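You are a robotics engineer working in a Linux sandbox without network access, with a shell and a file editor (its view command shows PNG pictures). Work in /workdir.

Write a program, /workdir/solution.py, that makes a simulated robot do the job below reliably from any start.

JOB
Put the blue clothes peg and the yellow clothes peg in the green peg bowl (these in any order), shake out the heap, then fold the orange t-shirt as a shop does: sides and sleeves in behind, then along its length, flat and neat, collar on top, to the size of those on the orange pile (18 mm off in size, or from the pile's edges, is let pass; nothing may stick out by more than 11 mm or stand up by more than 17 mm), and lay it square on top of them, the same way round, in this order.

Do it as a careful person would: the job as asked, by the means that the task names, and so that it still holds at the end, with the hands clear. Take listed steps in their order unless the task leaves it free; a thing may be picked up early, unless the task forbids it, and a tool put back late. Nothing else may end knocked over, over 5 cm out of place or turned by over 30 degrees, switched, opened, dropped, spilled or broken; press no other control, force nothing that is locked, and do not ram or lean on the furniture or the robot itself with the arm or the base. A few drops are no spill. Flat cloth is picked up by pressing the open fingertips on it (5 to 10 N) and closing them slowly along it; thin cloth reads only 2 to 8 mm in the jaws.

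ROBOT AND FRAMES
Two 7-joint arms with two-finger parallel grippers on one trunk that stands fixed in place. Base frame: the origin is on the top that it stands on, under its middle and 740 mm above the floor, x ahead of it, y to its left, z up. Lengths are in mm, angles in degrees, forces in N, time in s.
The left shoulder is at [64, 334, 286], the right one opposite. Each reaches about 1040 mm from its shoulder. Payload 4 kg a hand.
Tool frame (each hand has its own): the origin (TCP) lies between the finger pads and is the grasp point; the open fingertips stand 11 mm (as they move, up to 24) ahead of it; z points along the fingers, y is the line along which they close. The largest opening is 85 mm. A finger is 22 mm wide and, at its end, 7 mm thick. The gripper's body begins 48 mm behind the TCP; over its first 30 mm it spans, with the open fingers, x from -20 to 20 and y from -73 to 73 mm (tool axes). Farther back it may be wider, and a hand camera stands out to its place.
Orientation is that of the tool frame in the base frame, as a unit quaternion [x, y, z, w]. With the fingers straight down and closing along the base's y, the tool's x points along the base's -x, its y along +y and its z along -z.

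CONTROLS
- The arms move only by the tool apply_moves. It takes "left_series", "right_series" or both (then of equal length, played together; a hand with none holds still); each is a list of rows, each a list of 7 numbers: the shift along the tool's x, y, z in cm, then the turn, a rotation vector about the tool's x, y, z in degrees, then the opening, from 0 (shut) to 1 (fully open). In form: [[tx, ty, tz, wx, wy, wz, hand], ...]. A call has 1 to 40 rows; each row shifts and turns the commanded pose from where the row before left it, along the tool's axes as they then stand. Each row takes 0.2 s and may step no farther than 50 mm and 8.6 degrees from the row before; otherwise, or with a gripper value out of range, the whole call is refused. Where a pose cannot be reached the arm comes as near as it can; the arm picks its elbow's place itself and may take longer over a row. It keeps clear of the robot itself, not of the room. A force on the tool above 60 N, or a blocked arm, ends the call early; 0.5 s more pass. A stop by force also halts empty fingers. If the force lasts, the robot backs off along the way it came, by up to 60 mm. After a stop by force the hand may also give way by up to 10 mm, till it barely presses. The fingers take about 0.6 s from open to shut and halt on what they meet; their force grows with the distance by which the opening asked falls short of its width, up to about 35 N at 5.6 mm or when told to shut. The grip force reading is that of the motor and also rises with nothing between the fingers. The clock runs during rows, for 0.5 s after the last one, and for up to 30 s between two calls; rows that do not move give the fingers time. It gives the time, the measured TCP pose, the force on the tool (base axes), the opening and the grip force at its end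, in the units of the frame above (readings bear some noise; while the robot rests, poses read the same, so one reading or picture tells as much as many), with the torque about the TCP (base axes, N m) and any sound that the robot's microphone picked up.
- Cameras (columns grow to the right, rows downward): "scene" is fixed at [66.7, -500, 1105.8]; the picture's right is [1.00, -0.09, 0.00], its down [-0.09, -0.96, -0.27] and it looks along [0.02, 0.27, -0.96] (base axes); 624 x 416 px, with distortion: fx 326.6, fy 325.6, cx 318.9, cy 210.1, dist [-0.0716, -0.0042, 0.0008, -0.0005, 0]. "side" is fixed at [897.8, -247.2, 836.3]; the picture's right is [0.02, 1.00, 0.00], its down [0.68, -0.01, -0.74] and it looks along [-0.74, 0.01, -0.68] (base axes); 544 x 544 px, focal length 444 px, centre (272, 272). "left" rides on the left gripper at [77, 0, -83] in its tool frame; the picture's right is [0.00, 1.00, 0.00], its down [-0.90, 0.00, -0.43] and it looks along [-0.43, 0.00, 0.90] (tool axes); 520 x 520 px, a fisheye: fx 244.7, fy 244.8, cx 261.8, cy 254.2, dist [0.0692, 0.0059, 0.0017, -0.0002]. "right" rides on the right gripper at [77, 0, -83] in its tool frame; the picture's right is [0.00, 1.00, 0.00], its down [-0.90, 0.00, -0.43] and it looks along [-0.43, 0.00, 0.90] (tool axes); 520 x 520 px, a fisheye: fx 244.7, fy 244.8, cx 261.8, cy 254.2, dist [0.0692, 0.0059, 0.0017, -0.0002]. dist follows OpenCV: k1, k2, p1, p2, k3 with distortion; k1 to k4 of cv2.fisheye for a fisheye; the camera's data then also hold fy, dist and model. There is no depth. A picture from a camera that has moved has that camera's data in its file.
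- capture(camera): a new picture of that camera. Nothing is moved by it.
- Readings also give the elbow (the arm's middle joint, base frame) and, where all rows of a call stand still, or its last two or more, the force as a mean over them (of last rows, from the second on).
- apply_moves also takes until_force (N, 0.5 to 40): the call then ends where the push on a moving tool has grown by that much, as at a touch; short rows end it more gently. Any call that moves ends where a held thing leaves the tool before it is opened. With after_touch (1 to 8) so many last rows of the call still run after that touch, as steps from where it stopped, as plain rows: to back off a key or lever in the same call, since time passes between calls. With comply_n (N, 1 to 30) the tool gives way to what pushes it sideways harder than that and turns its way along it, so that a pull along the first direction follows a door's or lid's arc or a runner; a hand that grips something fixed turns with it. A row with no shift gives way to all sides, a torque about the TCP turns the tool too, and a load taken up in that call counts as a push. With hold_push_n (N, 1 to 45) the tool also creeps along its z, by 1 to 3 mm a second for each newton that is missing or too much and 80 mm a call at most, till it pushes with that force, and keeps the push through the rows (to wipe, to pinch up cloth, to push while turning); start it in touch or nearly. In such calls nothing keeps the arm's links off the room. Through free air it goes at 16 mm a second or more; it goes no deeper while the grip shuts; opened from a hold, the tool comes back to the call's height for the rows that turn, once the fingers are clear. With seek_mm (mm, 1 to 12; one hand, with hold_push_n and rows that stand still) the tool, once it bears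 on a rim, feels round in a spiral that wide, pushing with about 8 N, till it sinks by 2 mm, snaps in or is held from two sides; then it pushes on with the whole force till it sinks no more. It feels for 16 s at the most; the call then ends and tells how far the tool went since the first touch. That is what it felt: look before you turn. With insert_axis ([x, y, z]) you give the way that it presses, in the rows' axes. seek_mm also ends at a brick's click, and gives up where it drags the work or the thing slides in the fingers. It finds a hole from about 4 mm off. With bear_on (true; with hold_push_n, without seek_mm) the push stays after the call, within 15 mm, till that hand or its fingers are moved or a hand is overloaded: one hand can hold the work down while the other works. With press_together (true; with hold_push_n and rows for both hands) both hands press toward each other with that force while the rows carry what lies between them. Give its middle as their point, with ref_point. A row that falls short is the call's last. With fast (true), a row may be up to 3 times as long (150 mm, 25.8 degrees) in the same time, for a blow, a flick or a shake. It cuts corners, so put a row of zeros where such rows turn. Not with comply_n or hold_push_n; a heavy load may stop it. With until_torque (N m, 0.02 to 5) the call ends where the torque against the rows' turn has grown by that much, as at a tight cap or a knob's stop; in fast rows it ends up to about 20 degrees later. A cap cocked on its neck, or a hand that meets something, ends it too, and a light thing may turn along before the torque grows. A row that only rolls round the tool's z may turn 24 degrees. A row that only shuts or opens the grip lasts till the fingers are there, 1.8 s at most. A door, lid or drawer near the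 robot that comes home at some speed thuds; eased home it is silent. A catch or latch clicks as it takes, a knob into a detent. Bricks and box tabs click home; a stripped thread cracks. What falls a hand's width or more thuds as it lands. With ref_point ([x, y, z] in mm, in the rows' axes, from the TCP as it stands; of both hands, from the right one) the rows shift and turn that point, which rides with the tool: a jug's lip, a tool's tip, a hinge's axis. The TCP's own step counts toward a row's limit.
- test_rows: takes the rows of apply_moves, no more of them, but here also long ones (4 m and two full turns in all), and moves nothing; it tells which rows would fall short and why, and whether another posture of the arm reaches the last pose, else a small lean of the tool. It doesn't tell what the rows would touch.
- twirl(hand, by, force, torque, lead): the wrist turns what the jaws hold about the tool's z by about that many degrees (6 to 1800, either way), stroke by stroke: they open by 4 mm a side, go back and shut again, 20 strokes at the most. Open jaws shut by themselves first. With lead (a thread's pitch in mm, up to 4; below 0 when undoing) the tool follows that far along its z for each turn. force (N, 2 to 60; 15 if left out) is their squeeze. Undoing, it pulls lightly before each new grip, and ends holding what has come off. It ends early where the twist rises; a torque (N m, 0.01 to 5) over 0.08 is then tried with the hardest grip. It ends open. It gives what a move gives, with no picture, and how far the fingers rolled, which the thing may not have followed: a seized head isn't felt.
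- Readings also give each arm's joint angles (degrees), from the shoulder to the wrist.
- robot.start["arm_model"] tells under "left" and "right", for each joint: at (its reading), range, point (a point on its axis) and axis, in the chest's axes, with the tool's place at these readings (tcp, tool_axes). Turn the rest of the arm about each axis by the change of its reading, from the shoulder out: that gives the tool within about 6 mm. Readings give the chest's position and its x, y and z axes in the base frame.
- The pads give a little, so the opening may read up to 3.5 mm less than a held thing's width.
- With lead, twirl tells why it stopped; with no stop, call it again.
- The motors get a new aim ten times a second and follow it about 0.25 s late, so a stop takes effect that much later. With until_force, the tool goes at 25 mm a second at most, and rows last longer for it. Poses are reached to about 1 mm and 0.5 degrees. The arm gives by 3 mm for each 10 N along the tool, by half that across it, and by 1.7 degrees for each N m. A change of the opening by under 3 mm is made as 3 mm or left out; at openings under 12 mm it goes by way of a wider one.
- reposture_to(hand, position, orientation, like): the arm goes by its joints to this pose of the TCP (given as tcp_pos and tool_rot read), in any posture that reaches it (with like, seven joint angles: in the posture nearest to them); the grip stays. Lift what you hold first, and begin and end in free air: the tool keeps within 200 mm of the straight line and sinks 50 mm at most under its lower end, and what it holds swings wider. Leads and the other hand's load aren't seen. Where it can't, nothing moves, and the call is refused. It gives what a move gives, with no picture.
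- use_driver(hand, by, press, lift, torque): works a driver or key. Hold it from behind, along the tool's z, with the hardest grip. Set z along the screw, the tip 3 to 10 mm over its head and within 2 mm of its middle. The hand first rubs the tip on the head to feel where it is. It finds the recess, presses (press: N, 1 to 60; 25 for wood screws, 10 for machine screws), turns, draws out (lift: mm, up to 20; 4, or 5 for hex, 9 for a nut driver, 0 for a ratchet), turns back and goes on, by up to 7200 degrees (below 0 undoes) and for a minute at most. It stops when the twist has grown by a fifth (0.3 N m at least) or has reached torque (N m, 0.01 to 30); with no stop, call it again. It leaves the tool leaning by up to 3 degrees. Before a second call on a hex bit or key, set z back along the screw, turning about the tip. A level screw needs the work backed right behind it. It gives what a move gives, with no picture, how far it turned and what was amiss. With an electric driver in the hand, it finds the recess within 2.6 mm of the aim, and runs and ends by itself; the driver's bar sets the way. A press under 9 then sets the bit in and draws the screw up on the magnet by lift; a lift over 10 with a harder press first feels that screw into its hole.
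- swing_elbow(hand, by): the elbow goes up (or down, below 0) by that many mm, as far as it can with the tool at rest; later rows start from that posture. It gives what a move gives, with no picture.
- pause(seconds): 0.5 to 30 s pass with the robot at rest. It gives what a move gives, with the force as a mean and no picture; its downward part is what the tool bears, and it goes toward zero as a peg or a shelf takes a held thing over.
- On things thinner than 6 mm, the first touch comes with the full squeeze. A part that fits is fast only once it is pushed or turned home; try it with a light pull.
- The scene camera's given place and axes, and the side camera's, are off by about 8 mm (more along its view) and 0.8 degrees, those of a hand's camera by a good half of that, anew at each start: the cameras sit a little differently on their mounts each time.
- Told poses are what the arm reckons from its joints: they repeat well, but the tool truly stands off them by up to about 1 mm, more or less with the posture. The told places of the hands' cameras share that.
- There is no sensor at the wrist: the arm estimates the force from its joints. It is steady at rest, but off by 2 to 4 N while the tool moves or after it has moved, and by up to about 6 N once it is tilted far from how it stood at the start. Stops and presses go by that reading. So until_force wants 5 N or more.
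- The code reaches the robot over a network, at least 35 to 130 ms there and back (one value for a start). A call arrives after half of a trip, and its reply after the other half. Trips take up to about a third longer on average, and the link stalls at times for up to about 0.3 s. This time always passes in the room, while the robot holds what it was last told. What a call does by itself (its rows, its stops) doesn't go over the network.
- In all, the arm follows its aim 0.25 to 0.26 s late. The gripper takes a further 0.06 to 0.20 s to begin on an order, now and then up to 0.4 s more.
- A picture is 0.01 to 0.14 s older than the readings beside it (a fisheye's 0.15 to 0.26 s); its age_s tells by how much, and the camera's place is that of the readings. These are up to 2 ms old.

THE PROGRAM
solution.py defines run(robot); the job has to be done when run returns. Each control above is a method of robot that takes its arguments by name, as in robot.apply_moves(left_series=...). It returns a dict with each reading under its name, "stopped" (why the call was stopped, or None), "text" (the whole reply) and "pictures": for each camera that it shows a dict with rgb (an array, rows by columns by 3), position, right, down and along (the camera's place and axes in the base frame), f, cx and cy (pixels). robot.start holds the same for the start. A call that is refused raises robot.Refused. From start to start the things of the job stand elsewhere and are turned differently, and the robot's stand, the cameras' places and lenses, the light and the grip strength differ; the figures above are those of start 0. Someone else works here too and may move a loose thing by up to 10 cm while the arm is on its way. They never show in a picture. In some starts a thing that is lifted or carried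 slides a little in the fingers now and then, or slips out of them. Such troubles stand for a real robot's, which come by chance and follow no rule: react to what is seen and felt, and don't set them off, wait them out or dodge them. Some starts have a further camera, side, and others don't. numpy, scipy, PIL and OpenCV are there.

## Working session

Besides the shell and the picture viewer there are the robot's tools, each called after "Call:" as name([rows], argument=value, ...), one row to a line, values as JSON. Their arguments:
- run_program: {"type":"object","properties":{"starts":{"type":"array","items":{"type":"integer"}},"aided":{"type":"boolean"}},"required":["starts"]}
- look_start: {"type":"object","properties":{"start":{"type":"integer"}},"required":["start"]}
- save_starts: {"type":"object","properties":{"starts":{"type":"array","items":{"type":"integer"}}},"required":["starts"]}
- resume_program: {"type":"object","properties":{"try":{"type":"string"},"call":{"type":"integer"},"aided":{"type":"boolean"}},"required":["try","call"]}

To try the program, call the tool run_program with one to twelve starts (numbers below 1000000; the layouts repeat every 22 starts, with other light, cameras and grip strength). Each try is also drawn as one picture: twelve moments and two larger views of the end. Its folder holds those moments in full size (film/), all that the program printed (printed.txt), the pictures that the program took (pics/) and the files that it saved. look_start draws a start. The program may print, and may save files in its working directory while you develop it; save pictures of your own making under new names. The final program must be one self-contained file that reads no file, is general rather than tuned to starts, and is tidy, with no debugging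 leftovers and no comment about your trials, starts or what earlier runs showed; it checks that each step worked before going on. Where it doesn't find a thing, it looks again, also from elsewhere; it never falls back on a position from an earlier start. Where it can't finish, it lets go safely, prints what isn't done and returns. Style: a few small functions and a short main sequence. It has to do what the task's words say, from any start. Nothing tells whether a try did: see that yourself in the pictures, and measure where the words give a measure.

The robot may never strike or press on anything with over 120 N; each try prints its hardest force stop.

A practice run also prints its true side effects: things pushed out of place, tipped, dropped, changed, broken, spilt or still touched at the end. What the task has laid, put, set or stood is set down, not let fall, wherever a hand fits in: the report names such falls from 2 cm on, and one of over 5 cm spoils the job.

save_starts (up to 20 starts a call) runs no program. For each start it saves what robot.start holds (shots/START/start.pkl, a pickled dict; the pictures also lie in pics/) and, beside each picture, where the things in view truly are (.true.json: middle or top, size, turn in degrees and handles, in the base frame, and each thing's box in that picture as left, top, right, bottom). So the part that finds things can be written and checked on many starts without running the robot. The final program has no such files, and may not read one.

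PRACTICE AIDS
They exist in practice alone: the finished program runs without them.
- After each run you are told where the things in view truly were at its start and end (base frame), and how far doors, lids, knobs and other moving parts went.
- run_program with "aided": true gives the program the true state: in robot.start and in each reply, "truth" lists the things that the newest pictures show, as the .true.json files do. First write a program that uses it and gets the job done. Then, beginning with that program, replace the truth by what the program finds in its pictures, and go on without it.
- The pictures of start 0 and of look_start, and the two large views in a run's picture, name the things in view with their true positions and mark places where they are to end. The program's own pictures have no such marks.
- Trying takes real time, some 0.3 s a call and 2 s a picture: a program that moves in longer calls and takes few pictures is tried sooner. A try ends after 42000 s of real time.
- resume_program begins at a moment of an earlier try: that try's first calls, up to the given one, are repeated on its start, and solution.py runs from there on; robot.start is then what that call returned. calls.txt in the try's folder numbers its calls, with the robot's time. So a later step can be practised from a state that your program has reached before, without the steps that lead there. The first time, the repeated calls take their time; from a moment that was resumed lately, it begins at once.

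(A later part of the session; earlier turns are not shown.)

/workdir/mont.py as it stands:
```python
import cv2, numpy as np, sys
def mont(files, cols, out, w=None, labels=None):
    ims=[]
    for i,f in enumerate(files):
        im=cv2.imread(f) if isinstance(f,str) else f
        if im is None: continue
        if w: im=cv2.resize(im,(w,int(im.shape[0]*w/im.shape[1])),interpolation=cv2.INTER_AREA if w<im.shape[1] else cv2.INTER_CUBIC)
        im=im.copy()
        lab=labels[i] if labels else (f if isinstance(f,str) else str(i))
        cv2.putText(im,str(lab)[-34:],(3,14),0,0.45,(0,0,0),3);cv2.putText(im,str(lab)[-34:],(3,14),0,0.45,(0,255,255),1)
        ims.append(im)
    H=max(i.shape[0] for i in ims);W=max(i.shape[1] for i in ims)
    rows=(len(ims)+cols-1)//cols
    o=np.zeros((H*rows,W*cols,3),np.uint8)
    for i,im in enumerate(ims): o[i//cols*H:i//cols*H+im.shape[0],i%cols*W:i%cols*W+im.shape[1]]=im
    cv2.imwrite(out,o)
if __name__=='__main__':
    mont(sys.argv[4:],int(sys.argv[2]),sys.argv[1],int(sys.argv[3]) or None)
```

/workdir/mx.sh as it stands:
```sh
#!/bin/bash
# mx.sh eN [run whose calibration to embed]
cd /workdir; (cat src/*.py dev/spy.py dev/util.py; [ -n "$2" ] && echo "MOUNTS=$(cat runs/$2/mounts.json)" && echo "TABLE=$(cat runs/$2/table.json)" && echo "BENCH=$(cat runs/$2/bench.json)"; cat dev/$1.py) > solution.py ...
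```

View /workdir/pics/t.png

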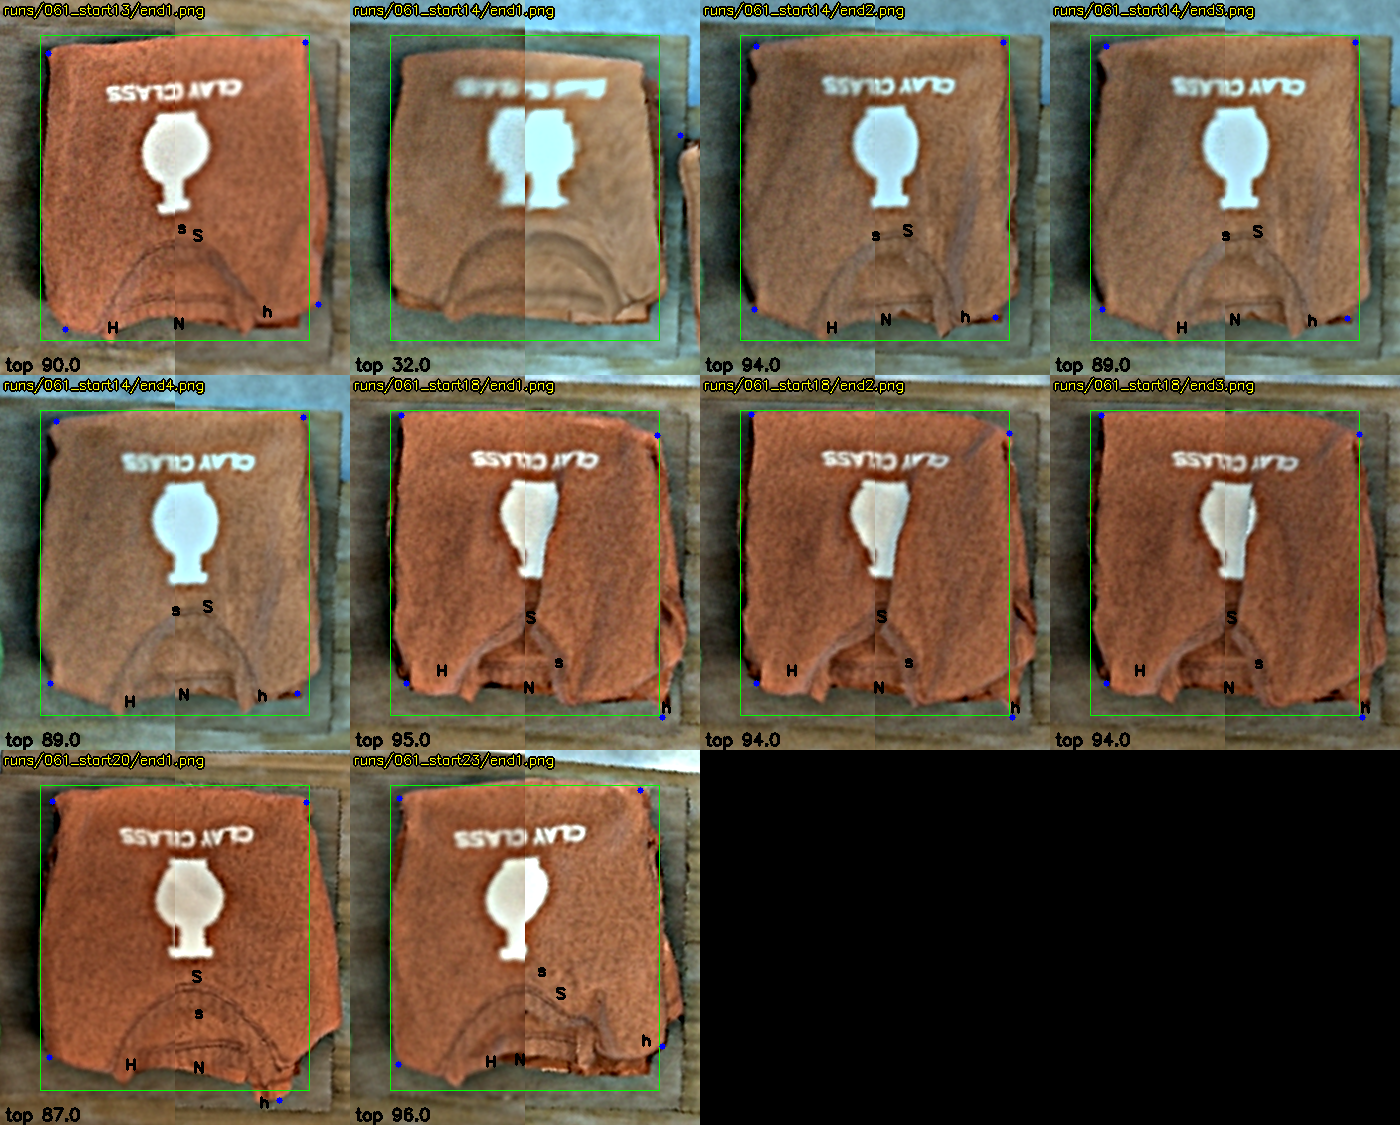

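```bash
cd /workdir && for s in 13 18 20 23; do echo == $s; awk '/STEP tuck/{n++} n>=1' runs/061_start$s/log.txt | awk '/STEP check_stack/{exit} 1' | grep -v "plan \|captu\|pause\|find_" | sed 's/ q\[[^]]*\]//g' | grep "SHIRT\|STEP\|o[0-9]\.[0-9] \| T " | awk '/STEP lay/{f=1} f||/SHIRT/' | cut -c1-200; done
```

```text
== 13
SHIRT None [318, -55, 0] ax-90.8 [489, 270] print 4708.0 [86, 43]
SHIRT None [338, -55, 0] ax-91.1 [492, 210] print 5628.0 [87, -4]
STEP lay_on_pile
      T [[389,183,2],[297,180,2],[379,-190,5],[352,-200,10]] neck [333,-292,2] open 0.54 top 25.0 C[[440,-278],[449,184],[247,180],[243,-286]]
      T [[389,183,2],[297,180,2],[379,-190,5],[352,-200,10]] neck [333,-292,2] open 0.54 top 25.0 C[[440,-278],[449,184],[247,180],[244,-286]]
216 [383|1019] apply   L[278,-62,31] o7.0 F[1,0,2] R[400,-61,30] o6.7 F[-1,2,5]
      T [[389,163,2],[290,159,2],[381,-175,5],[355,-186,10]] neck [337,-277,2] open 0.49 top 28.0 C[[444,-261],[444,163],[241,157],[248,-271]]
217 [388|1074] apply   L[408,4,328] o6.4 F[2,2,0] R[424,-127,327] o5.1 F[-1,3,0]
      T [[419,-137,75],[402,-10,75],[395,-76,157],[414,-71,147]] neck [381,-62,87] open 0.11 top 326.0 C[[461,-159],[416,32],[336,16],[338,-157]]
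218 [389|1091] swing   L[408,4,328] o6.4 F[2,1,-2]
      T [[417,-137,75],[401,-10,75],[395,-76,157],[414,-71,147]] neck [382,-62,87] open 0.11 top 326.0 C[[457,-160],[415,33],[335,16],[338,-156]]
219 [394|1143] apply   L[453,383,90] o6.7 F[0,-2,0] R[471,253,90] o5.1 F[0,1,3]
      T [[262,221,58],[234,352,61],[316,290,74],[320,303,62]] neck [243,298,55] open 0.28 top 89.0 C[[475,223],[446,424],[229,386],[272,182]]
      T [[262,221,58],[234,352,60],[315,290,73],[320,303,61]] neck [243,298,55] open 0.29 top 89.0 C[[478,220],[447,424],[229,387],[270,181]]
STEP square_up
      T [[260,231,65],[235,349,60],[316,291,74],[320,303,61]] neck [243,298,55] open 0.28 top 94.0 C[[477,220],[447,424],[231,385],[266,202]]
      T [[260,228,58],[234,350,59],[315,290,74],[320,303,61]] neck [243,298,55] open 0.28 top 90.0 C[[477,220],[447,424],[229,387],[270,188]]
== 18
SHIRT None [323, -57, 0] ax-92.7 [490, 261] print 4872.0 [85, 47]
SHIRT None [339, -57, 0] ax-92.3 [493, 208] print 5372.0 [86, 4]
STEP lay_on_pile
      T [[390,183,2],[299,169,2],[378,-201,5],[288,-190,1]] neck [339,-296,2] open 0.55 top 22.0 C[[455,182],[246,181],[232,-277],[440,-284]]
      T [[390,183,2],[299,169,2],[378,-201,5],[288,-190,1]] neck [339,-296,2] open 0.54 top 22.0 C[[455,182],[246,181],[232,-277],[440,-284]]
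      T [[387,169,2],[294,150,2],[380,-186,5],[288,-181,1]] neck [341,-280,2] open 0.5 top 27.0 C[[442,-267],[449,168],[244,161],[233,-260]]
219 [400|1090] apply   L[414,1,326] o6.0 F[2,1,1] R[421,-127,328] o3.6 F[-1,0,0]
      T [[429,-184,56],[414,-4,80],[415,-75,148],[420,-69,122]] neck [414,-72,89] open 0.11 top 328.0 C[[443,3],[348,13],[337,-143],[429,-184]]
220 [401|1106] swing   L[414,1,325] o6.0 F[1,0,1]
      T [[451,-176,56],[416,-2,79],[415,-75,148],[421,-69,121]] neck [415,-71,89] open 0.11 top 327.0 C[[438,13],[348,14],[340,-143],[458,-170]]
221 [406|1161] apply   L[489,373,90] o6.0 F[1,-1,1] R[494,244,89] o3.6 F[-2,3,2]
      T [[266,207,41],[292,377,76],[337,304,63],[302,281,59]] neck [280,305,63] open 0.28 top 95.0 C[[483,207],[490,412],[283,405],[259,202]]
      T [[267,207,41],[291,377,75],[337,305,63],[302,281,59]] neck [280,305,63] open 0.29 top 94.0 C[[486,210],[495,414],[282,405],[259,202]]
STEP square_up
      T [[269,191,54],[291,374,74],[336,304,62],[302,281,58]] neck [280,305,63] open 0.28 top 101.0 C[[485,209],[494,414],[281,399],[262,196]]
      T [[268,194,46],[291,375,75],[336,305,62],[302,281,58]] neck [280,305,63] open 0.29 top 95.0 C[[485,209],[494,414],[280,402],[260,197]]
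== 20
SHIRT None [310, -60, 0] ax-91.1 [488, 262] print 4716.0 [86, 46]
SHIRT None [330, -58, 0] ax-90.6 [490, 203] print 5464.0 [88, 1]
STEP lay_on_pile
218 [403|1077] apply   L[270,-66,30] o7.6 F[0,1,8] R[391,-67,30] o5.6 F[-1,1,4]
      T [[374,162,2],[282,156,1],[370,-173,10],[282,-190,2]] neck [336,-278,2] open 0.49 top 29.0 C[[425,-267],[433,161],[228,155],[225,-263]]
219 [407|1129] apply   L[407,0,327] o6.4 F[-2,-1,-1] R[408,-129,330] o3.6 F[1,2,-3]
      T [[396,-144,65],[417,-35,78],[382,-79,168],[397,-83,137]] neck [376,-89,97] open 0.1 top 328.0 C[[408,28],[338,19],[337,-172],[434,-150]]
220 [409|1148] swing   L[407,0,327] o6.4 F[-2,-1,-2]
      T [[400,-144,64],[415,-34,78],[381,-79,168],[398,-83,137]] neck [374,-89,97] open 0.1 top 328.0 C[[407,27],[338,21],[339,-173],[437,-149]]
221 [414|1208] apply   L[435,372,90] o6.4 F[-2,-3,2] R[438,246,90] o3.6 F[-1,1,0]
      T [[195,235,67],[224,346,63],[296,293,70],[267,291,63]] neck [223,291,67] open 0.28 top 86.0 C[[435,212],[430,412],[230,413],[197,224]]
      T [[195,235,67],[224,346,63],[296,293,70],[267,291,63]] neck [222,291,67] open 0.29 top 88.0 C[[437,209],[433,412],[229,412],[197,224]]
STEP square_up
      T [[195,241,68],[224,346,62],[296,294,69],[267,292,60]] neck [222,292,62] open 0.27 top 90.0 C[[434,208],[433,412],[226,393],[202,224]]
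      T [[195,238,67],[224,346,61],[295,294,70],[266,291,62]] neck [222,291,65] open 0.29 top 87.0 C[[436,209],[433,412],[228,411],[197,226]]
== 23
SHIRT None [324, -59, 0] ax-89.2 [489, 266] print 4608.0 [86, 42]
SHIRT None [346, -56, 0] ax-88.6 [493, 200] print 5192.0 [87, -7]
STEP lay_on_pile
      T [[381,183,2],[306,172,4],[406,-199,5],[296,-203,2]] neck [352,-295,2] open 0.53 top 20.0 C[[447,-280],[441,187],[239,178],[248,-290]]
      T [[381,183,2],[306,172,4],[406,-199,5],[296,-203,2]] neck [352,-295,2] open 0.52 top 20.0 C[[447,-280],[441,187],[239,178],[248,-290]]
270 [506|1431] apply   L[286,-66,30] o7.3 F[1,-1,7] R[408,-60,30] o5.9 F[0,0,8]
      T [[390,161,2],[303,153,8],[407,-183,5],[298,-190,2]] neck [353,-278,2] open 0.48 top 28.0 C[[453,-257],[448,161],[240,157],[253,-273]]
271 [511|1475] apply   L[418,0,327] o5.9 F[3,-4,0] R[432,-126,326] o5.0 F[0,-1,-1]
      T [[430,-136,74],[416,-27,78],[403,-93,155],[441,-76,138]] neck [395,-57,86] open 0.1 top 325.0 C[[470,-166],[424,27],[338,22],[366,-154]]
272 [513|1494] swing   L[417,0,327] o5.9 F[4,-4,-2]
      T [[431,-138,74],[415,-27,77],[401,-94,154],[439,-77,138]] neck [395,-58,86] open 0.1 top 324.0 C[[473,-165],[424,27],[338,21],[366,-156]]
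273 [518|1538] apply   L[440,385,94] o5.9 F[1,-4,0] R[454,257,93] o5.0 F[0,0,1]
      T [[261,210,59],[234,335,63],[294,282,74],[310,299,59]] neck [237,311,57] open 0.26 top 93.0 C[[452,225],[435,425],[224,410],[259,195]]
      T [[261,210,59],[234,335,63],[293,282,74],[310,299,59]] neck [236,311,57] open 0.27 top 96.0 C[[460,233],[436,425],[224,410],[258,195]]
STEP square_up
      T [[262,211,59],[234,333,63],[293,283,73],[310,299,59]] neck [237,311,55] open 0.26 top 98.0 C[[460,233],[436,425],[226,398],[282,188]]
      T [[261,211,59],[234,334,63],[293,283,74],[310,299,59]] neck [237,311,55] open 0.27 top 96.0 C[[460,233],[437,425],[225,407],[258,198]]
```

```bash
cd /workdir && tail -n 50 dev/e2[0-3].py dev/lay.py ly.sh | cut -c1-260
```

```text
==> dev/e20.py <==
def fold_length(rig, strip):
    ahead=toward(strip.axis+180)
    grip=Bar(strip.point(0,0),0,strip.axis+180,70,0,12)
    route=[grip._replace(middle=grip.middle+a*ahead,height=z) for a,z in ((-50,80),(-170,135),(-60,105),(100,60),(200,35),(225,25))]
    ways=pinch(rig,begin_bars(rig,[descent(grip,50)+route+letting_go(route[-1],8*ahead)]))
    stepwise(rig,ways,[0,2,3,4,6],40)
    rig.go(part(ways,-3))
def lay2(rig,packet,pile):
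    grip=Bar(packet.point(packet.size[0]/2-190,0),0,packet.axis,70,0,12)
    def over(along,height,lean,splay): return Bar(pile.point(along,0),pile.middle[2]+height,pile.axis,grip.half,lean,splay)
    ahead=toward(packet.axis)
    route=[grip._replace(middle=grip.middle+20*ahead,height=90,splay=20),grip._replace(middle=grip.middle+120*ahead,height=240,splay=26),
           Bar(grip.middle+120*ahead+vec(30,0,0),280,(grip.facing+pile.axis)/2,70,0,26),Bar(grip.middle+140*ahead+vec(70,0,0),290,pile.axis,70,0,26),
           over(115,235,0,20),over(112,195,0,20),over(-10,120,5,20),over(-70,50,15,14),over(-82,25,18,12)]
    ways=pinch(rig,begin_bars(rig,[descent(grip._replace(height=6),56)+route+letting_go(route[-1],-6*toward(pile.axis))]))
    stepwise(rig,ways,[0,1,5,7,9],40)
    rig.go(part(ways,-3))
@guarded
def run(robot):
    rig,spy,eyes,pile,bench=resumed(robot)
    strip=Box(vec(335,-57,0),-90.4,vec(488,212))
    fold_length(rig,strip)
    V=eyes.look_at((335,50)); m=blobs(cloth(V,14)&bench.free,0)[0]; packet=squared(m,90,0); log('PACKET',B(packet)); close_shot(V,packet.middle,14,'packet',[corners(packet)]); side(rig)
    lay2(rig,packet,pile)
    V=eyes.look_at(pile.middle); find_pile(V,near(pile.middle,250)); close_shot(V,pile.middle,68,'end',true_pile(spy)); tell(spy); side(rig)

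==> dev/e21.py <==
def lay(rig, strip, pile, half=84, s0=10, s1=10, lean=20, narrow=0, opening=50, land=-112):
    grip = Bar(strip.point(4, 0), 0, strip.axis + 180, half, 0, s0)
    n=half-narrow
    def over(along, height, lean, half=n, s=s1):
        return Bar(pile.point(along, 0), pile.middle[2] + height, pile.axis, half, lean, s)
    route = [grip._replace(height=90), grip._replace(height=260, splay=s1, half=n),
             Bar(grip.middle + vec(30, -20, 0), 290, (grip.facing + pile.axis) / 2, n, 0, s1),
             Bar(grip.middle + vec(30, 0, 0), 300, pile.axis, n, 20, s1),
             over(land, 255, lean), over(land, 222, lean), over(39, 87, 22, (half+n)/2), over(86, 40, 20, half, s0), over(104, 20, 20, half, s0)]
    ways = pinch(rig, begin_bars(rig, [descent(grip, opening) + route + letting_go(route[-1], 8 * toward(pile.axis))]))
    stepwise(rig,ways,[0,5,7,9],48)
    rig.go(part(ways, -3))
@guarded
def run(robot):
    rig,spy,eyes,pile,bench=resumed(robot)
    strip=Box(vec(335,-57,0),-90.4,vec(488,212))
    lay(rig,strip,pile,*ARGS)
    V=eyes.look_at(pile.middle); find_pile(V,near(pile.middle,250)); close_shot(V,pile.middle,68,'end',true_pile(spy)); tell(spy); side(rig)

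==> dev/e22.py <==
def fold_length(rig, strip):
    ahead=toward(strip.axis+180)
    grip=Bar(strip.point(4,0),0,strip.axis+180,74,0,10)
    route=[grip._replace(middle=grip.middle+a*ahead,height=z,splay=s) for a,z,s in ((0,90,30),(-50,245,30),(-35,245,30),(-20,215,30),(135,77,30),(182,37,12),(200,20,10))]
    ways=pinch(rig,begin_bars(rig,[descent(grip,50)+route+letting_go(route[-1],8*ahead)]))
    stepwise(rig,ways,[0,7],48)
    rig.go(part(ways,-3))
def lay2(rig,packet,pile):
    grip=Bar(packet.point(-packet.size[0]/2+20,0),0,packet.axis,78,-7,10)
    def over(along,height,lean): return Bar(pile.point(along,0),pile.middle[2]+height,pile.axis,grip.half,lean,10)
    ahead=toward(packet.axis)
    route=[grip._replace(middle=grip.middle+20*ahead,height=90),grip._replace(middle=grip.middle+40*ahead,height=260),
           Bar(grip.middle+vec(30,0,0),290,(grip.facing+pile.axis)/2,grip.half,0,10),Bar(grip.middle+vec(70,0,0),300,pile.axis,grip.half,0,10),
           over(115,240,0),over(112,200,0),over(-20,120,5),over(-80,50,15),over(-96,25,18)]
    ways=pinch(rig,begin_bars(rig,[descent(grip._replace(height=3),60)+route+letting_go(route[-1],-8*toward(pile.axis))]))
    stepwise(rig,ways,[0,1,2,4,5,7,9],40)
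    rig.go(part(ways,-3))
@guarded
def run(robot):
    rig,spy,eyes,pile,bench=resumed(robot)
    strip=Box(vec(335,-57,0),-90.4,vec(488,212))
    fold_length(rig,strip)
    V=eyes.look_at((335,50)); m=blobs(cloth(V,14)&bench.free,0)[0]; packet=squared(m,90,0); log('PACKET',B(packet)); close_shot(V,packet.middle,14,'packet',[corners(packet)]); side(rig)
    lay2(rig,packet,pile)
    V=eyes.look_at(pile.middle); find_pile(V,near(pile.middle,250)); close_shot(V,pile.middle,68,'end',true_pile(spy)); tell(spy); side(rig)

==> dev/e23.py <==

def trial(robot,strip,pile,along,half,splay,stages,opening=50,after=None,drift=8):
    rig,spy,eyes,_,bench=resumed(robot)
    grip = Bar(strip.point(along, 0), 0, strip.axis + 180, half, 0, splay)
    facing = grip.facing + wrapped(pile.axis + 1.5 - grip.facing)
    def over(along, height, lean, splay, half, toe=0):
        return Bar(pile.point(along, 0), pile.middle[2] + height, facing, half, lean, splay, toe)
    s,h=stages[0][3:5]
    route = [grip._replace(height=90), grip._replace(height=260, splay=s, half=h),
             Bar(grip.middle + vec(30, -20, 0), 290, (grip.facing + facing) / 2, h, 0, s),
             Bar(grip.middle + vec(30, 0, 0), 310, facing, h, 20, s)]+[over(*a) for a in stages]
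    ways = pinch(rig, begin_bars(rig, [descent(grip, opening) + route + letting_go(route[-1], drift * toward(facing))]))
    for h in HANDS: log('ROT',h,[I(np.degrees(np.arcsin(w.rot[:2,2]))) for w in [rig.here(h)]+ways[h][:-3]])
    stepwise(rig,ways,[0,5,7,4+len(stages)],44)
    rig.go(part(ways, -3))
    def see(name):
        V=eyes.look_at(pile.middle); side(rig); st=find_pile(V,near(pile.middle,250)) or pile
        p=relief(V,st._replace(middle=at(st.middle,49),size=st.size-30)); log('RELIEF',I(np.percentile(p[:,2],[1,10,50,90,99])),I(pile.local(p[p[:,2].argmax()])))
        close_shot(V[1:2],pile.middle,70,name,true_pile(spy)); metrics()
    see('end1')
    if after: after(rig,pile); see('end2')
S17=Box(vec(340,-51,0),-92,vec(490,202)),Box(vec(373,312,49),4.1,vec(230,210))
@guarded
def run(robot):
    rig,spy,eyes,_,bench=resumed(robot); strip,pile=S17
    grip = Bar(strip.point(11, 0), 0, strip.axis + 180, 52, 0, 18)
    facing = grip.facing + wrapped(pile.axis +1.5 - grip.facing); s=27;h=52
    route = [grip._replace(height=90), grip._replace(height=260, splay=s, half=h),
             Bar(grip.middle + vec(30, -20, 0), 290, (grip.facing + facing) / 2, h, 0, s),
             Bar(grip.middle + vec(30, 0, 0), 310, facing, h, 20, s),Bar(pile.point(-145,0),299,facing,h,30,s)]
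    ways=begin_bars(rig,[[grip._replace(height=170)]+route])
    rig.go(part(ways,0,1))
    rec=[]
    class R:
        def apply_moves(s,**k): rec.append(k); return rig.state
    rig.robot=R(); rig.move(part(ways,1),44); rig.robot=spy
    k=rec[0]
    for i in range(len(k['left_series'])):
        q={h:rig.joints(h) for h in HANDS}
        rig.state=spy.apply_moves(**{n:r[i:i+1] for n,r in k.items()})
        log('DEV',i,*[(I(np.degrees(rig.joints(h)[0])),I(np.degrees(rig.joints(h)-rig.chain[h].solve(q[h],rig.pos(h),rig.rot(h),6)[0])[0,2])) for h in HANDS],I(rig.state['left_elbow']),round(rig.room('left',rig.joints('left'),rig.standing('right'))[0][0],2))
        if rig.state['left_elbow'][1]>540: break

==> dev/lay.py <==

def see(rig,eyes,pile):
    V=eyes.look_at(pile.middle); side(rig); st=find_pile(V,near(pile.middle,250)) or pile
    p=relief(V,st._replace(middle=at(st.middle,49),size=st.size-30)); log('RELIEF',I(np.percentile(p[:,2],[1,10,50,90,99])),I(pile.local(p[p[:,2].argmax()])))
    metrics(); return V
def squeeze(rig,pile,a,c,half,splay,z=10,opening=45):
    b=Bar(pile.point(a,c),pile.middle[2]+z,pile.axis,140,0,splay,opening)
    ways=begin_bars(rig,[[b._replace(height=200),b,b._replace(half=half),b._replace(half=half),b._replace(half=half+25,height=b.height+25),b._replace(height=200)]])
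    rig.go(part(ways,0,1)); rig.go(part(ways,1,3),12); side(rig); rig.go(part(ways,3),30)

def trial(robot,strip,pile,along,half,splay,stages,opening=50,after=None,drift=8):
    rig,spy,eyes,_,bench=resumed(robot)
    grip = Bar(strip.point(along, 0), 0, strip.axis + 180, half, 0, splay)
    facing = grip.facing + wrapped(pile.axis + 1.5 - grip.facing)
    def over(along, height, lean, splay, half):
        return Bar(pile.point(along, 0), pile.middle[2] + height, facing, half, lean, splay)
    s,h=stages[0][3:5]
    route = [grip._replace(height=90), grip._replace(middle=grip.middle + vec(40, -20, 0), height=260, splay=s, half=h),
             Bar(grip.middle + vec(120, -40, 0), 290, (grip.facing + facing) / 2, h, 0, s),
             Bar(grip.middle + vec(70, 0, 0), 310, facing, h, 20, s)]+[over(*a) for a in stages]
    ways = pinch(rig, begin_bars(rig, [descent(grip, opening) + route + letting_go(route[-1], drift * toward(facing))]))
    if 0: log('ROT',h,[I(np.degrees(np.arcsin(w.rot[:2,2]))) for w in [rig.here(h)]+ways[h][:-3]])
    stepwise(rig,ways,[0,4,4+len(stages)],44)
    rig.go(part(ways, -3))
    see(rig,eyes,pile)
    if after: after(rig,pile); see(rig,eyes,pile)
S17=Box(vec(340,-51,0),-92,vec(490,202)),Box(vec(373,312,49),4.1,vec(230,210))

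==> ly.sh <==
#!/bin/bash
# ly.sh "python body"
cd /workdir; (cat dev/lay.py; echo "$2"; echo "@guarded"; echo "def run(robot): trial(robot,$1)") > dev/cur.py; ./mx.sh cur ${3:-052_start17}
```

```bash
cd /workdir && ls runs | tr '\n' ' '; ls runs/060_start17 runs/061_start18; for r in runs/05[3-9]* runs/060*; do echo == $r; tail -1 $r/solution.py 2>/dev/null | cut -c1-300; grep "METRIC\|RELIEF" $r/log.txt | cut -c1-200;  grep -o " o[0-9]\.[0-9] " $r/log.txt | tr -d '\n'; echo; done
```

```text
003_start0 004_start0 004_start1 004_start2 004_start3 005_start0 005_start1 005_start2 005_start3 005_start4 005_start5 005_start6 005_start7 006_start0 006_start2 006_start3 007_start2 008_start2 009_start2 010_start0 011_start2 012_start2 013_start2 014_start2 015_start2 016_start2 017_start2 018_start2 019_start2 020_start2 021_start2 022_start2 023_start2 024_start2 025_start2 026_start2 027_start2 028_start2 029_start2 030_start2 031_start2 032_start2 033_start2 034_start2 035_start2 036_start0 036_start1 036_start14 036_start15 036_start19 036_start2 036_start3 036_start4 036_start5 036_start6 036_start7 036_start9 037_start0 037_start1 037_start14 037_start4 037_start5 037_start7 038_start0 038_start1 038_start2 038_start3 038_start4 038_start5 039_start0 039_start1 039_start2 039_start3 039_start4 039_start5 040_start0 040_start1 040_start2 040_start3 040_start4 040_start5 041_start4 042_start0 042_start1 042_start2 042_start3 042_start4 042_start5 043_start11 043_start21 043_start6 043_start7 043_start8 043_start9 044_start4 045_start4 046_start4 047_start4 048_start4 049_start4 050_start4 052_start10 052_start12 052_start14 052_start15 052_start16 052_start17 053_start17 054_start17 055_start17 056_start17 057_start17 058_start17 059_start17 060_start17 061_start13 061_start14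 061_start15 061_start18 061_start20 061_start23 runs/060_start17:
calls.txt
caps.jsonl
film.png
log.txt
mounts.json
printed.txt
solution.py
table.json
texts.txt

runs/061_start18:
bench.json
calls.txt
caps.jsonl
end1.png
end2.png
end3.png
film
film.png
log.txt
m01.npz
m02.npz
m03.npz
m04.npz
m05.npz
m06.npz
m07.npz
mounts.json
pics
printed.txt
solution.py
table.json
texts.txt
v01.png
v02.png
v03.png
v04.png
v05.png
v06.png
v07.png
== runs/053_start17
def run(robot): trial(robot,*S17,10,55,18,[(-112,255,30,32,55),(-112,222,30,32,55),(39,87,22,32,55),(86,40,20,32,55),(104,20,20,18,57)])
RELIEF [68, 74, 85, 97, 111] [-55, 80]
METRIC  fold [[110, -94], [113, 96]] w 190 loose [[-99, -91], [-97, 108]] w 199 hem [[-70, -60], [-98, 44]] neck [-98, 7] top 98.0
 o6.4  o6.8  o6.0  o6.0  o6.0  o6.0  o6.0  o6.0 
== runs/054_start17
def run(robot): trial(robot,*S17,0,55,18,[(-125,245,30,22,55),(-40,222,30,22,55),(29,183,30,22,55),(81,121,25,22,55),(101,60,20,20,55),(104,20,20,18,56)])
RELIEF [56, 62, 80, 86, 94] [125, -83]
METRIC  fold [[145, -96], [162, 84]] w 180 loose [[-62, -103], [-53, 113]] w 216 hem [[-70, -55], [-32, 70]] neck [-73, 2] top 90.0
 o8.0  o6.8  o7.2  o6.0  o7.2  o6.0  o7.6  o6.4 
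== runs/055_start17
def run(robot): trial(robot,*S17,2,78,12,[(-145,245,30,22,76),(-70,222,30,22,76),(-5,160,30,22,76),(42,95,25,22,76),(84,42,20,18,78),(102,20,20,12,80)])
RELIEF [56, 68, 82, 92, 95] [-90, 75]
METRIC  fold [[114, -101], [112, 102]] w 203 loose [[-99, -114], [-93, 108]] w 221 hem [[-98, -94], [-62, 82]] neck [-110, -13] top 94.0
 o6.4  o6.4  o4.4  o5.2  o4.4  o5.2  o4.4  o5.2 
== runs/056_start17
def run(robot): trial(robot,*S17,4,52,18,[(-145,245,30,26,52),(-70,222,30,26,52),(-5,160,30,26,52),(42,95,25,22,52),(84,44,20,10,54),(102,20,20,10,55)])
RELIEF [67, 73, 80, 86, 92] [-31, 95]
METRIC  fold [[107, -98], [122, 96]] w 193 loose [[-105, -99], [-102, 107]] w 207 hem [[-114, -58], [-92, 56]] neck [-114, 7] top 87.0
 o7.2  o7.6  o4.4  o6.4  o4.4  o6.4  o4.4  o6.4 
== runs/057_start17
def run(robot): trial(robot,*S17,11,52,18,[(-145,250,30,27,52),(-70,226,30,27,52,3),(-5,160,30,24,52,8),(42,95,25,20,52,12),(84,44,20,12,54,10),(100,20,20,12,55)])
 o5.6  o8.0  o4.0  o6.8 
== runs/058_start17
        if rig.state['left_elbow'][1]>540: break
 o0.0  o0.0  o0.0  o0.0  o0.0  o0.0  o0.0  o0.0  o0.0  o0.0  o0.0  o0.0  o0.0  o0.0  o0.0  o0.0  o0.0  o0.0  o0.0  o0.0  o0.0  o0.0  o0.0  o0.0  o0.0  o0.0  o0.0  o0.0  o0.0  o0.0  o0.0  o0.0  o0.0  o0.0  o0.0  o0.0  o0.0  o0.0  o0.0  o0.0  o0.0  o0.0 
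== runs/059_start17
def run(robot): trial(robot,*S17,11,52,18,[(-145,250,30,27,52),(-70,226,30,27,52,3),(-5,160,30,24,52,8),(42,95,25,20,52,12),(84,44,20,12,54,10),(100,20,20,12,55)])
RELIEF [72, 73, 79, 88, 94] [32, 89]
METRIC  fold [[109, -97], [116, 85]] w 182 loose [[-130, -89], [-88, 122]] w 211 hem [[-129, -62], [-92, 57]] neck [-102, -6] top 94.0
 o7.2  o6.8  o4.8  o6.0  o4.8  o4.8  o6.0 
== runs/060_start17
    squeeze(rig,pile,-58,3,98,10); see(rig,eyes,pile)
RELIEF [61, 72, 80, 88, 92] [-27, 92]
METRIC  fold [[106, -99], [121, 96]] w 194 loose [[-108, -95], [-103, 102]] w 197 hem [[-113, -54], [-93, 51]] neck [-115, 7] top 89.0
```

View /workdir/runs/061_start23/film.png

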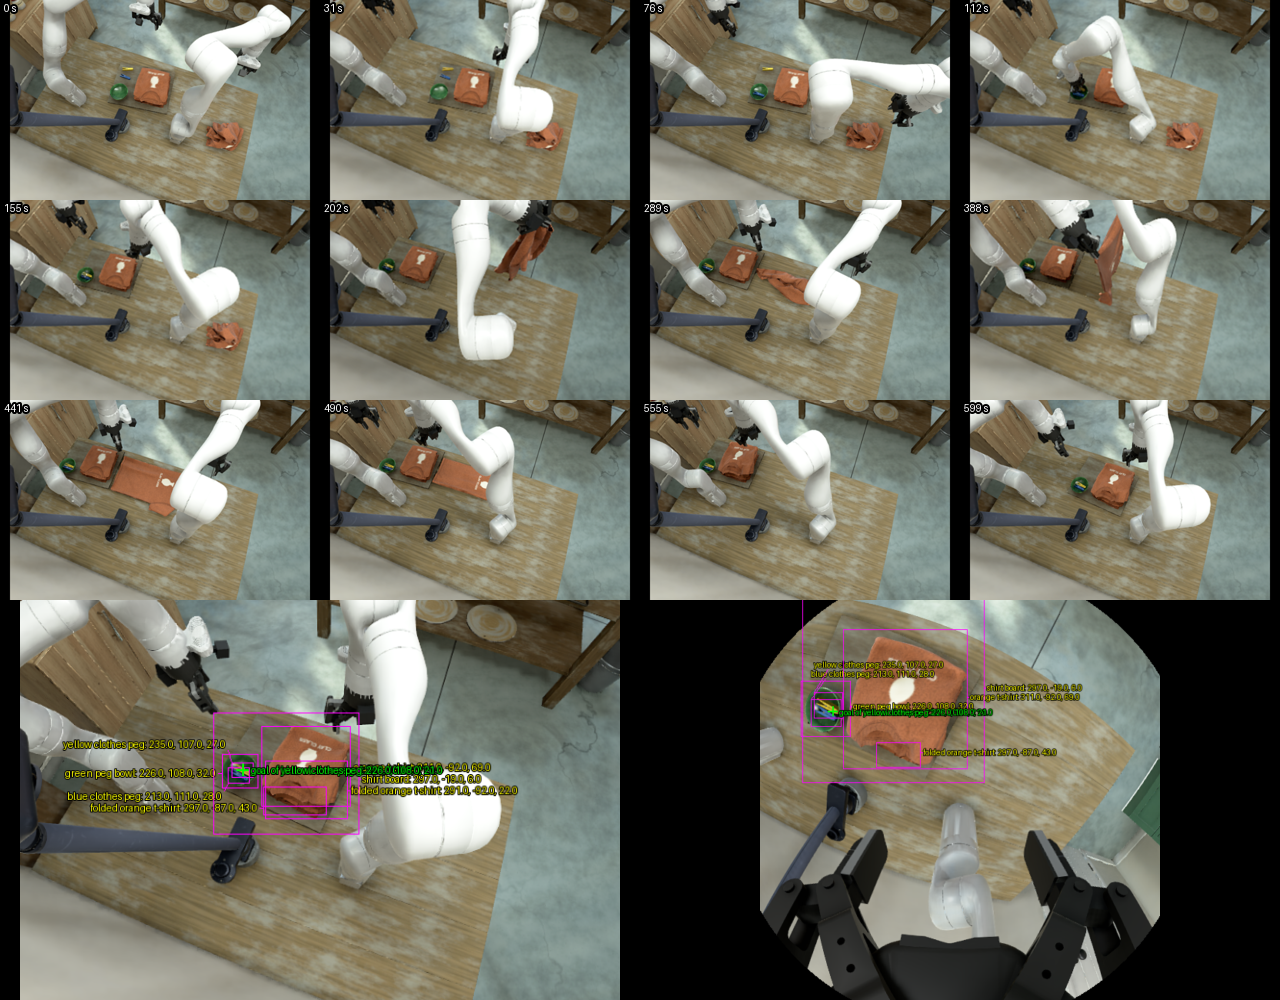

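```bash
cd /workdir && for s in 13 20 23; do echo == $s; grep -m1 find_pile runs/061_start$s/log.txt; awk '/STEP push_board/{f=1} /STEP by_a/{exit} f' runs/061_start$s/log.txt | grep "find_\|STEP" ; awk '/STEP check_stack/{f=1} f' runs/061_start$s/log.txt | grep -v "plan \|captu\|pause\| T \|TRUE" | sed 's/ q\[[^]]*\]//g' | grep -v ",400\] o\|,399\] o\|,401\] o" | cut -c1-170; done
```

```text
== 13
   > find_pile [364, -116, 48] ax6.6 [230, 206]
STEP push_board
   > find_pile [378, 146, 48] ax-0.4 [231, 206]
   > find_bowl [313, 353, 45] ax0.0 [113, 113]
STEP push_board
   > find_pile [353, 311, 49] ax5.0 [230, 206]
STEP check_stack
   > find_pile [356, 307, 75] ax8.3 [234, 224]
RELIEF 1099 [62, 72, 80, 84, 90, 92] [409, 405, 92]
METRIC  fold [[116, -105], [107, 101]] w 206 loose [[-94, -115], [-113, 87]] w 202 hem [[-99, -74], [-112, 50]] neck [-109, -3] top 90.0
   > find_pile [356, 307, 75] ax8.4 [234, 224]
   > find_bowl [268, 514, 45] ax0.0 [116, 116]
STEP push_board
243 [435|1218] repos   L[330,646,171] o50.6 F[1,0,-1]
244 [436|1219] apply   L[330,646,172] o85.1 F[1,0,-2]
245 [437|1220] apply   L[329,647,36] o85.1 F[0,2,0]
246 [439|1221] apply   L[330,646,17] o85.1 F[3,-2,0]
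247 [442|1248] apply   L[336,349,18] o85.1 F[2,5,-4]
248 [444|1253] apply   L[335,371,172] o85.1 F[0,-1,-2]
   > find_pile [346, 76, 75] ax5.2 [234, 224]
   > find_bowl [272, 283, 45] ax0.0 [113, 113]
STEP push_board
257 [460|1268] apply   R[315,406,171] o85.1 F[-1,0,1]
258 [461|1269] apply   R[317,408,39] o85.1 F[0,1,2]
259 [463|1270] apply   R[315,403,14] o85.1 F[0,0,2]
260 [466|1285] apply   R[338,172,17] o85.1 F[-4,5,-2]
261 [467|1288] apply   R[337,196,171] o85.1 F[-2,1,-1]
   > find_pile [381, -97, 75] ax9.2 [235, 224]
   > find_bowl [295, 94, 45] ax0.0 [112, 112]
STEP push_board
269 [480|1299] apply   L[474,181,171] o85.1 F[1,1,-4]
270 [482|1299] apply   L[472,182,37] o85.1 F[0,0,0]
271 [483|1300] apply   L[474,180,21] o86.1 F[1,-2,5]
272 [484|1307] apply   L[427,130,19] o85.8 F[2,0,7]
273 [486|1314] apply   L[443,146,166] o85.1 F[2,-1,-2]
   > find_pile [339, -142, 75] ax10.0 [233, 223]
   > find_bowl [250, 47, 45] ax0.0 [112, 112]
STEP push_board
282 [499|1324] apply   L[217,-269,172] o85.1 F[1,0,-2]
283 [500|1325] apply   L[219,-271,37] o85.1 F[1,-1,-4]
284 [502|1326] apply  stopped in row 1 (left hand): the force on the tool changed by as much as was asked; the c L[218,-270,23] o85.1 F[2,0,-1]
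285 [505|1328] apply   L[216,-271,230] o49.9 F[0,-2,-2]
SETBACK Not done: the board is not back in its place (there is no room beside the board).
== 20
   > find_pile [324, -226, 49] ax-1.3 [229, 207]
STEP push_board
   > find_pile [323, 102, 48] ax0.1 [230, 206]
   > find_bowl [234, 296, 45] ax0.0 [114, 114]
STEP push_board
   > find_pile [327, 312, 47] ax-1.0 [231, 207]
STEP check_stack
   > find_pile [330, 308, 74] ax-4.2 [237, 219]
RELIEF 1115 [67, 72, 76, 81, 82, 84] [376, 210, 84]
METRIC  fold [[108, -105], [109, 98]] w 203 loose [[-130, -84], [-96, 101]] w 184 hem [[-132, -72], [-101, 36]] neck [-104, -19] top 87.0
   > find_pile None
   > find_pile [330, 306, 72] ax-0.5 [237, 227]
   > find_bowl [238, 507, 45] ax0.0 [117, 117]
STEP push_board
257 [476|1309] repos   L[335,630,171] o50.8 F[1,-1,1]
258 [477|1310] apply   L[334,630,171] o85.3 F[1,-2,0]
259 [478|1311] apply   L[334,629,37] o85.3 F[-2,-2,1]
260 [479|1312] apply   L[335,631,17] o85.3 F[-1,-3,2]
261 [484|1341] apply   L[329,268,17] o85.3 F[-1,3,0]
262 [485|1345] apply   L[332,290,172] o85.3 F[-1,-2,-1]
   > find_pile None
   > find_pile None
SETBACK Not done: the board is not back in its place (the pile is not in sight).
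== 23
   > find_pile [298, -84, 47] ax8.8 [230, 206]
STEP push_board
   > find_pile [321, 166, 51] ax5.4 [229, 205]
   > find_bowl [213, 351, 45] ax0.0 [113, 113]
STEP push_board
   > find_pile [330, 316, 51] ax2.6 [230, 205]
STEP check_stack
   > find_pile [345, 313, 82] ax8.0 [229, 215]
RELIEF 995 [63, 76, 85, 91, 96, 96] [384, 225, 96]
METRIC  fold [[117, -93], [111, 101]] w 193 loose [[-87, -110], [-102, 101]] w 211 hem [[-83, -97], [-99, 28]] neck [-98, 5] top 96.0
   > find_pile [345, 313, 82] ax8.1 [229, 216]
   > find_bowl [233, 503, 45] ax0.0 [114, 114]
STEP push_board
296 [559|1589] repos   L[345,636,171] o50.2 F[2,-3,0]
297 [561|1590] apply   L[345,636,171] o84.8 F[2,-3,0]
298 [562|1590] apply   L[344,635,37] o84.8 F[2,-2,0]
299 [563|1591] apply   L[345,636,17] o84.8 F[2,-1,0]
300 [567|1607] apply   L[312,357,18] o84.8 F[3,2,-2]
301 [569|1609] apply   L[314,378,172] o84.8 F[2,-1,-3]
   > find_pile [271, 87, 79] ax-2.7 [228, 217]
   > find_bowl [197, 295, 45] ax0.0 [112, 112]
STEP push_board
310 [584|1619] apply   R[250,406,171] o85.1 F[0,0,-2]
311 [585|1620] apply   R[250,408,40] o85.1 F[-1,0,-2]
312 [586|1621] apply   R[251,405,14] o85.1 F[0,-2,1]
313 [589|1633] apply   R[285,195,17] o85.1 F[-2,5,-3]
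314 [591|1635] apply   R[281,218,172] o85.1 F[-1,-1,-2]
   > find_pile [308, -89, 79] ax-0.5 [229, 215]
```

```bash
cd /workdir && sed -n 1,200p runs/061_start15/log.txt | grep -v "captu\|pause\| T " | awk '/STEP take_peg/{n++} n==1' | cut -c1-170; echo; awk '/STEP take_peg/{n++} n==7' runs/061_start15/log.txt | grep -v "captu\|pause\| T " | cut -c1-170 | head -40; echo; awk '/STEP take_peg/{n++} n==2' runs/061_start23/log.txt | grep -v "captu\|pause\| T " | cut -c1-170 | head -30
```

```text
STEP take_peg
   plan right room 1.00 way [] of 1 cpu 0.01
   plan left room 0.41 way [] of 2 cpu 0.03
   plan left room 1.00 way [] of 1 cpu 0.01
   plan right room 0.15 way [] of 2 cpu 0.03
14 [32|29] repos   L[228,215,174] o85.3 F[0,-2,-2] q[12,1,-19,135,-2,48,-153]
15 [34|31] apply   L[229,215,173] o36.0 F[1,-1,-1] q[12,1,-19,135,-2,48,-153]
   > find_peg [199, 256, 20] ax123.7 [68, 17]
18 [36|33] apply   L[203,249,53] o36.0 F[0,0,0] q[41,30,2,140,9,31,-172]
19 [39|35] apply  stopped in row 9 (left hand): the force on the tool changed by as much as was asked; the c L[204,249,37] o36.0 F[1,-2,-1] q[49,33,13,140,0,27,-161]
20 [42|38] apply   L[203,250,40] o16.0 F[1,-2,-3] q[50,33,14,140,-2,28,-160]
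21 [44|39] apply   L[203,250,181] o16.0 F[0,0,-2] q[60,8,23,131,4,62,-164]
   plan right room 1.00 way [] of 1 cpu 0.01
   plan left room 0.41 way [] of 2 cpu 0.03
22 reposture_to REFUSED it found no way there; nothing moved
SETBACK Taking the peg anew: the left arm finds no way
23 [50|45] apply  stopped in row 30 (left hand): the force on the tool changed by as much as was asked; the  L[203,249,40] o16.0 F[0,-1,0] q[53,33,18,140,-6,28,-155]
24 [52|47] apply   L[204,249,230] o50.3 F[1,-2,-2] q[63,2,24,125,6,74,-165]
25 [54|48] apply   R[296,-270,399] o50.0 F[-2,0,1] q[-27,-9,-33,96,-5,94,9]
   plan left room 0.99 way [] of 1 cpu 0.01
   plan right room 1.00 way [] of 1 cpu 0.01
26 [56|49] apply   R[316,-423,400] o50.0 F[-1,-2,0] q[-39,-4,-17,93,-1,93,2]
27 [66|55] repos   L[309,229,400] o50.3 F[-1,-1,0] q[21,-5,-1,94,0,93,0]
28 [66|55] apply   L[309,229,401] o50.3 F[-1,-1,-1] q[21,-5,-1,94,0,93,1]
   plan left room 0.96 way [] of 1 cpu 0.01
   plan right room 1.00 way [] of 1 cpu 0.01
33 [70|60] apply   R[296,-272,399] o50.0 F[-2,-2,0] q[-27,-9,-33,96,-4,94,8]
34 [72|61] apply   L[284,79,400] o50.3 F[1,-2,-2] q[32,-4,-15,94,-1,80,2]
   > find_bowl [114, 172, 45] ax0.0 [112, 112]
   > find_peg [200, 256, 20] ax123.1 [65, 19]

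STEP take_peg
   plan right room 1.00 way [] of 1 cpu 0.01
   plan left room 0.42 way [] of 2 cpu 0.02
   plan left room 1.00 way [] of 1 cpu 0.01
   plan right room 0.14 way [] of 2 cpu 0.03
164 [328|277] apply   L[180,295,173] o36.0 F[-1,-1,-2] q[18,2,-2,137,2,59,37]
   > find_peg [200, 258, 20] ax121.6 [69, 17]
167 [330|280] apply   L[204,250,53] o36.0 F[-1,0,-2] q[44,30,4,139,9,32,9]
168 [333|282] apply  stopped in row 9 (left hand): the force on the tool changed by as much as was asked; the c L[204,250,37] o36.0 F[0,0,-1] q[44,33,4,140,10,28,9]
169 [337|286] apply   L[203,250,40] o16.0 F[1,-1,-2] q[44,33,4,139,9,29,9]
170 [338|287] apply   L[204,251,180] o16.0 F[0,0,-3] q[42,8,2,130,7,63,13]
   plan right room 1.00 way [] of 1 cpu 0.01
   plan left room 0.40 way [] of 2 cpu 0.02
171 [340|289] apply   L[116,241,192] o16.0 F[0,0,-1] q[52,0,-11,136,2,65,26]
   > find_bowl [115, 172, 45] ax0.0 [115, 115]
174 [343|293] apply   L[101,165,82] o16.0 F[0,-1,-2] q[70,24,-14,138,12,38,-4]
175 [346|298] apply  stopped in row 15 (left hand): the force on the tool changed by as much as was asked; the  L[102,163,53] o16.0 F[1,-2,-1] q[72,29,-11,139,15,31,-7]
176 [349|300] apply   L[102,166,193] o25.8 F[-1,-1,-3] q[64,5,-17,128,4,64,6]
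   plan right room 1.00 way [] of 1 cpu 0.01
   plan left room 1.00 way [] of 1 cpu 0.01
177 [350|301] apply   L[122,94,259] o25.8 F[-1,0,-2] q[64,16,-14,104,2,87,-4]
   > find_bowl [115, 174, 45] ax0.0 [115, 115]
   > find_peg [101, 177, 20] ax91.1 [73, 18]
   > find_bowl [115, 174, 45] ax0.0 [115, 115]
   > find_peg [241, 300, 20] ax147.4 [71, 34]

STEP take_peg
   plan right room 1.00 way [] of 1 cpu 0.01
   plan left room -1.51 way [] of 2 cpu 0.03
   plan left room 1.00 way [] of 1 cpu 0.01
   plan right room -1.00 way [] of 2 cpu 0.03
SETBACK Taking the peg anew: a place is out of reach
33 [64|60] apply   L[369,413,400] o50.5 F[4,-1,1] q[8,0,24,89,0,91,1]
34 [66|61] apply   R[151,21,260] o50.2 F[-1,1,-2] q[53,14,-28,101,7,68,-8]
   plan left room 0.99 way [] of 1 cpu 0.01
   plan right room 1.00 way [] of 1 cpu 0.01
35 [72|65] repos   R[171,-579,400] o50.2 F[2,0,-1] q[-60,-4,5,94,0,93,0]
36 [72|65] apply   R[171,-579,400] o50.2 F[2,0,-1] q[-60,-4,5,94,0,93,0]
37 [75|67] apply   L[309,230,400] o50.5 F[1,-1,1] q[25,-5,3,94,0,93,0]
   plan left room 0.97 way [] of 1 cpu 0.01
   plan right room 1.00 way [] of 1 cpu 0.01
42 [81|72] repos   R[296,-270,400] o50.2 F[0,-2,-1] q[12,-8,-2,97,0,94,1]
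43 [82|72] apply   R[295,-271,400] o50.2 F[1,-1,-1] q[12,-8,-2,97,0,94,1]
44 [83|73] apply   L[282,78,400] o50.5 F[1,-2,0] q[36,-4,-11,94,-1,80,2]
   > find_bowl [183, 94, 45] ax0.0 [112, 112]
   > find_peg [169, 95, 20] ax96.3 [53, 16]
   > find_bowl [183, 94, 45] ax0.0 [112, 112]
   > find_peg [362, 116, 20] ax111.3 [65, 20]
```

```bash
cd /workdir && python3 mont.py pics/t.png 4 420 runs/061_start14/v*.png;  grep -B3 -A3 "find_peg" runs/061_start23/log.txt | grep "find_peg" | head -8
```

```text
   > find_peg [302, 109, 20] ax86.0 [64, 17]
   > find_peg [302, 110, 20] ax86.0 [69, 17]
   > find_peg [-178, -7, 20] ax171.7 [47, 32]
   > find_peg [169, 95, 20] ax96.3 [53, 16]
   > find_peg [362, 116, 20] ax111.3 [65, 20]
   > find_peg [362, 120, 20] ax110.4 [71, 20]
   > find_peg [169, 92, 20] ax95.5 [73, 19]
   > find_peg [190, 93, 20] ax92.8 [75, 21]
```

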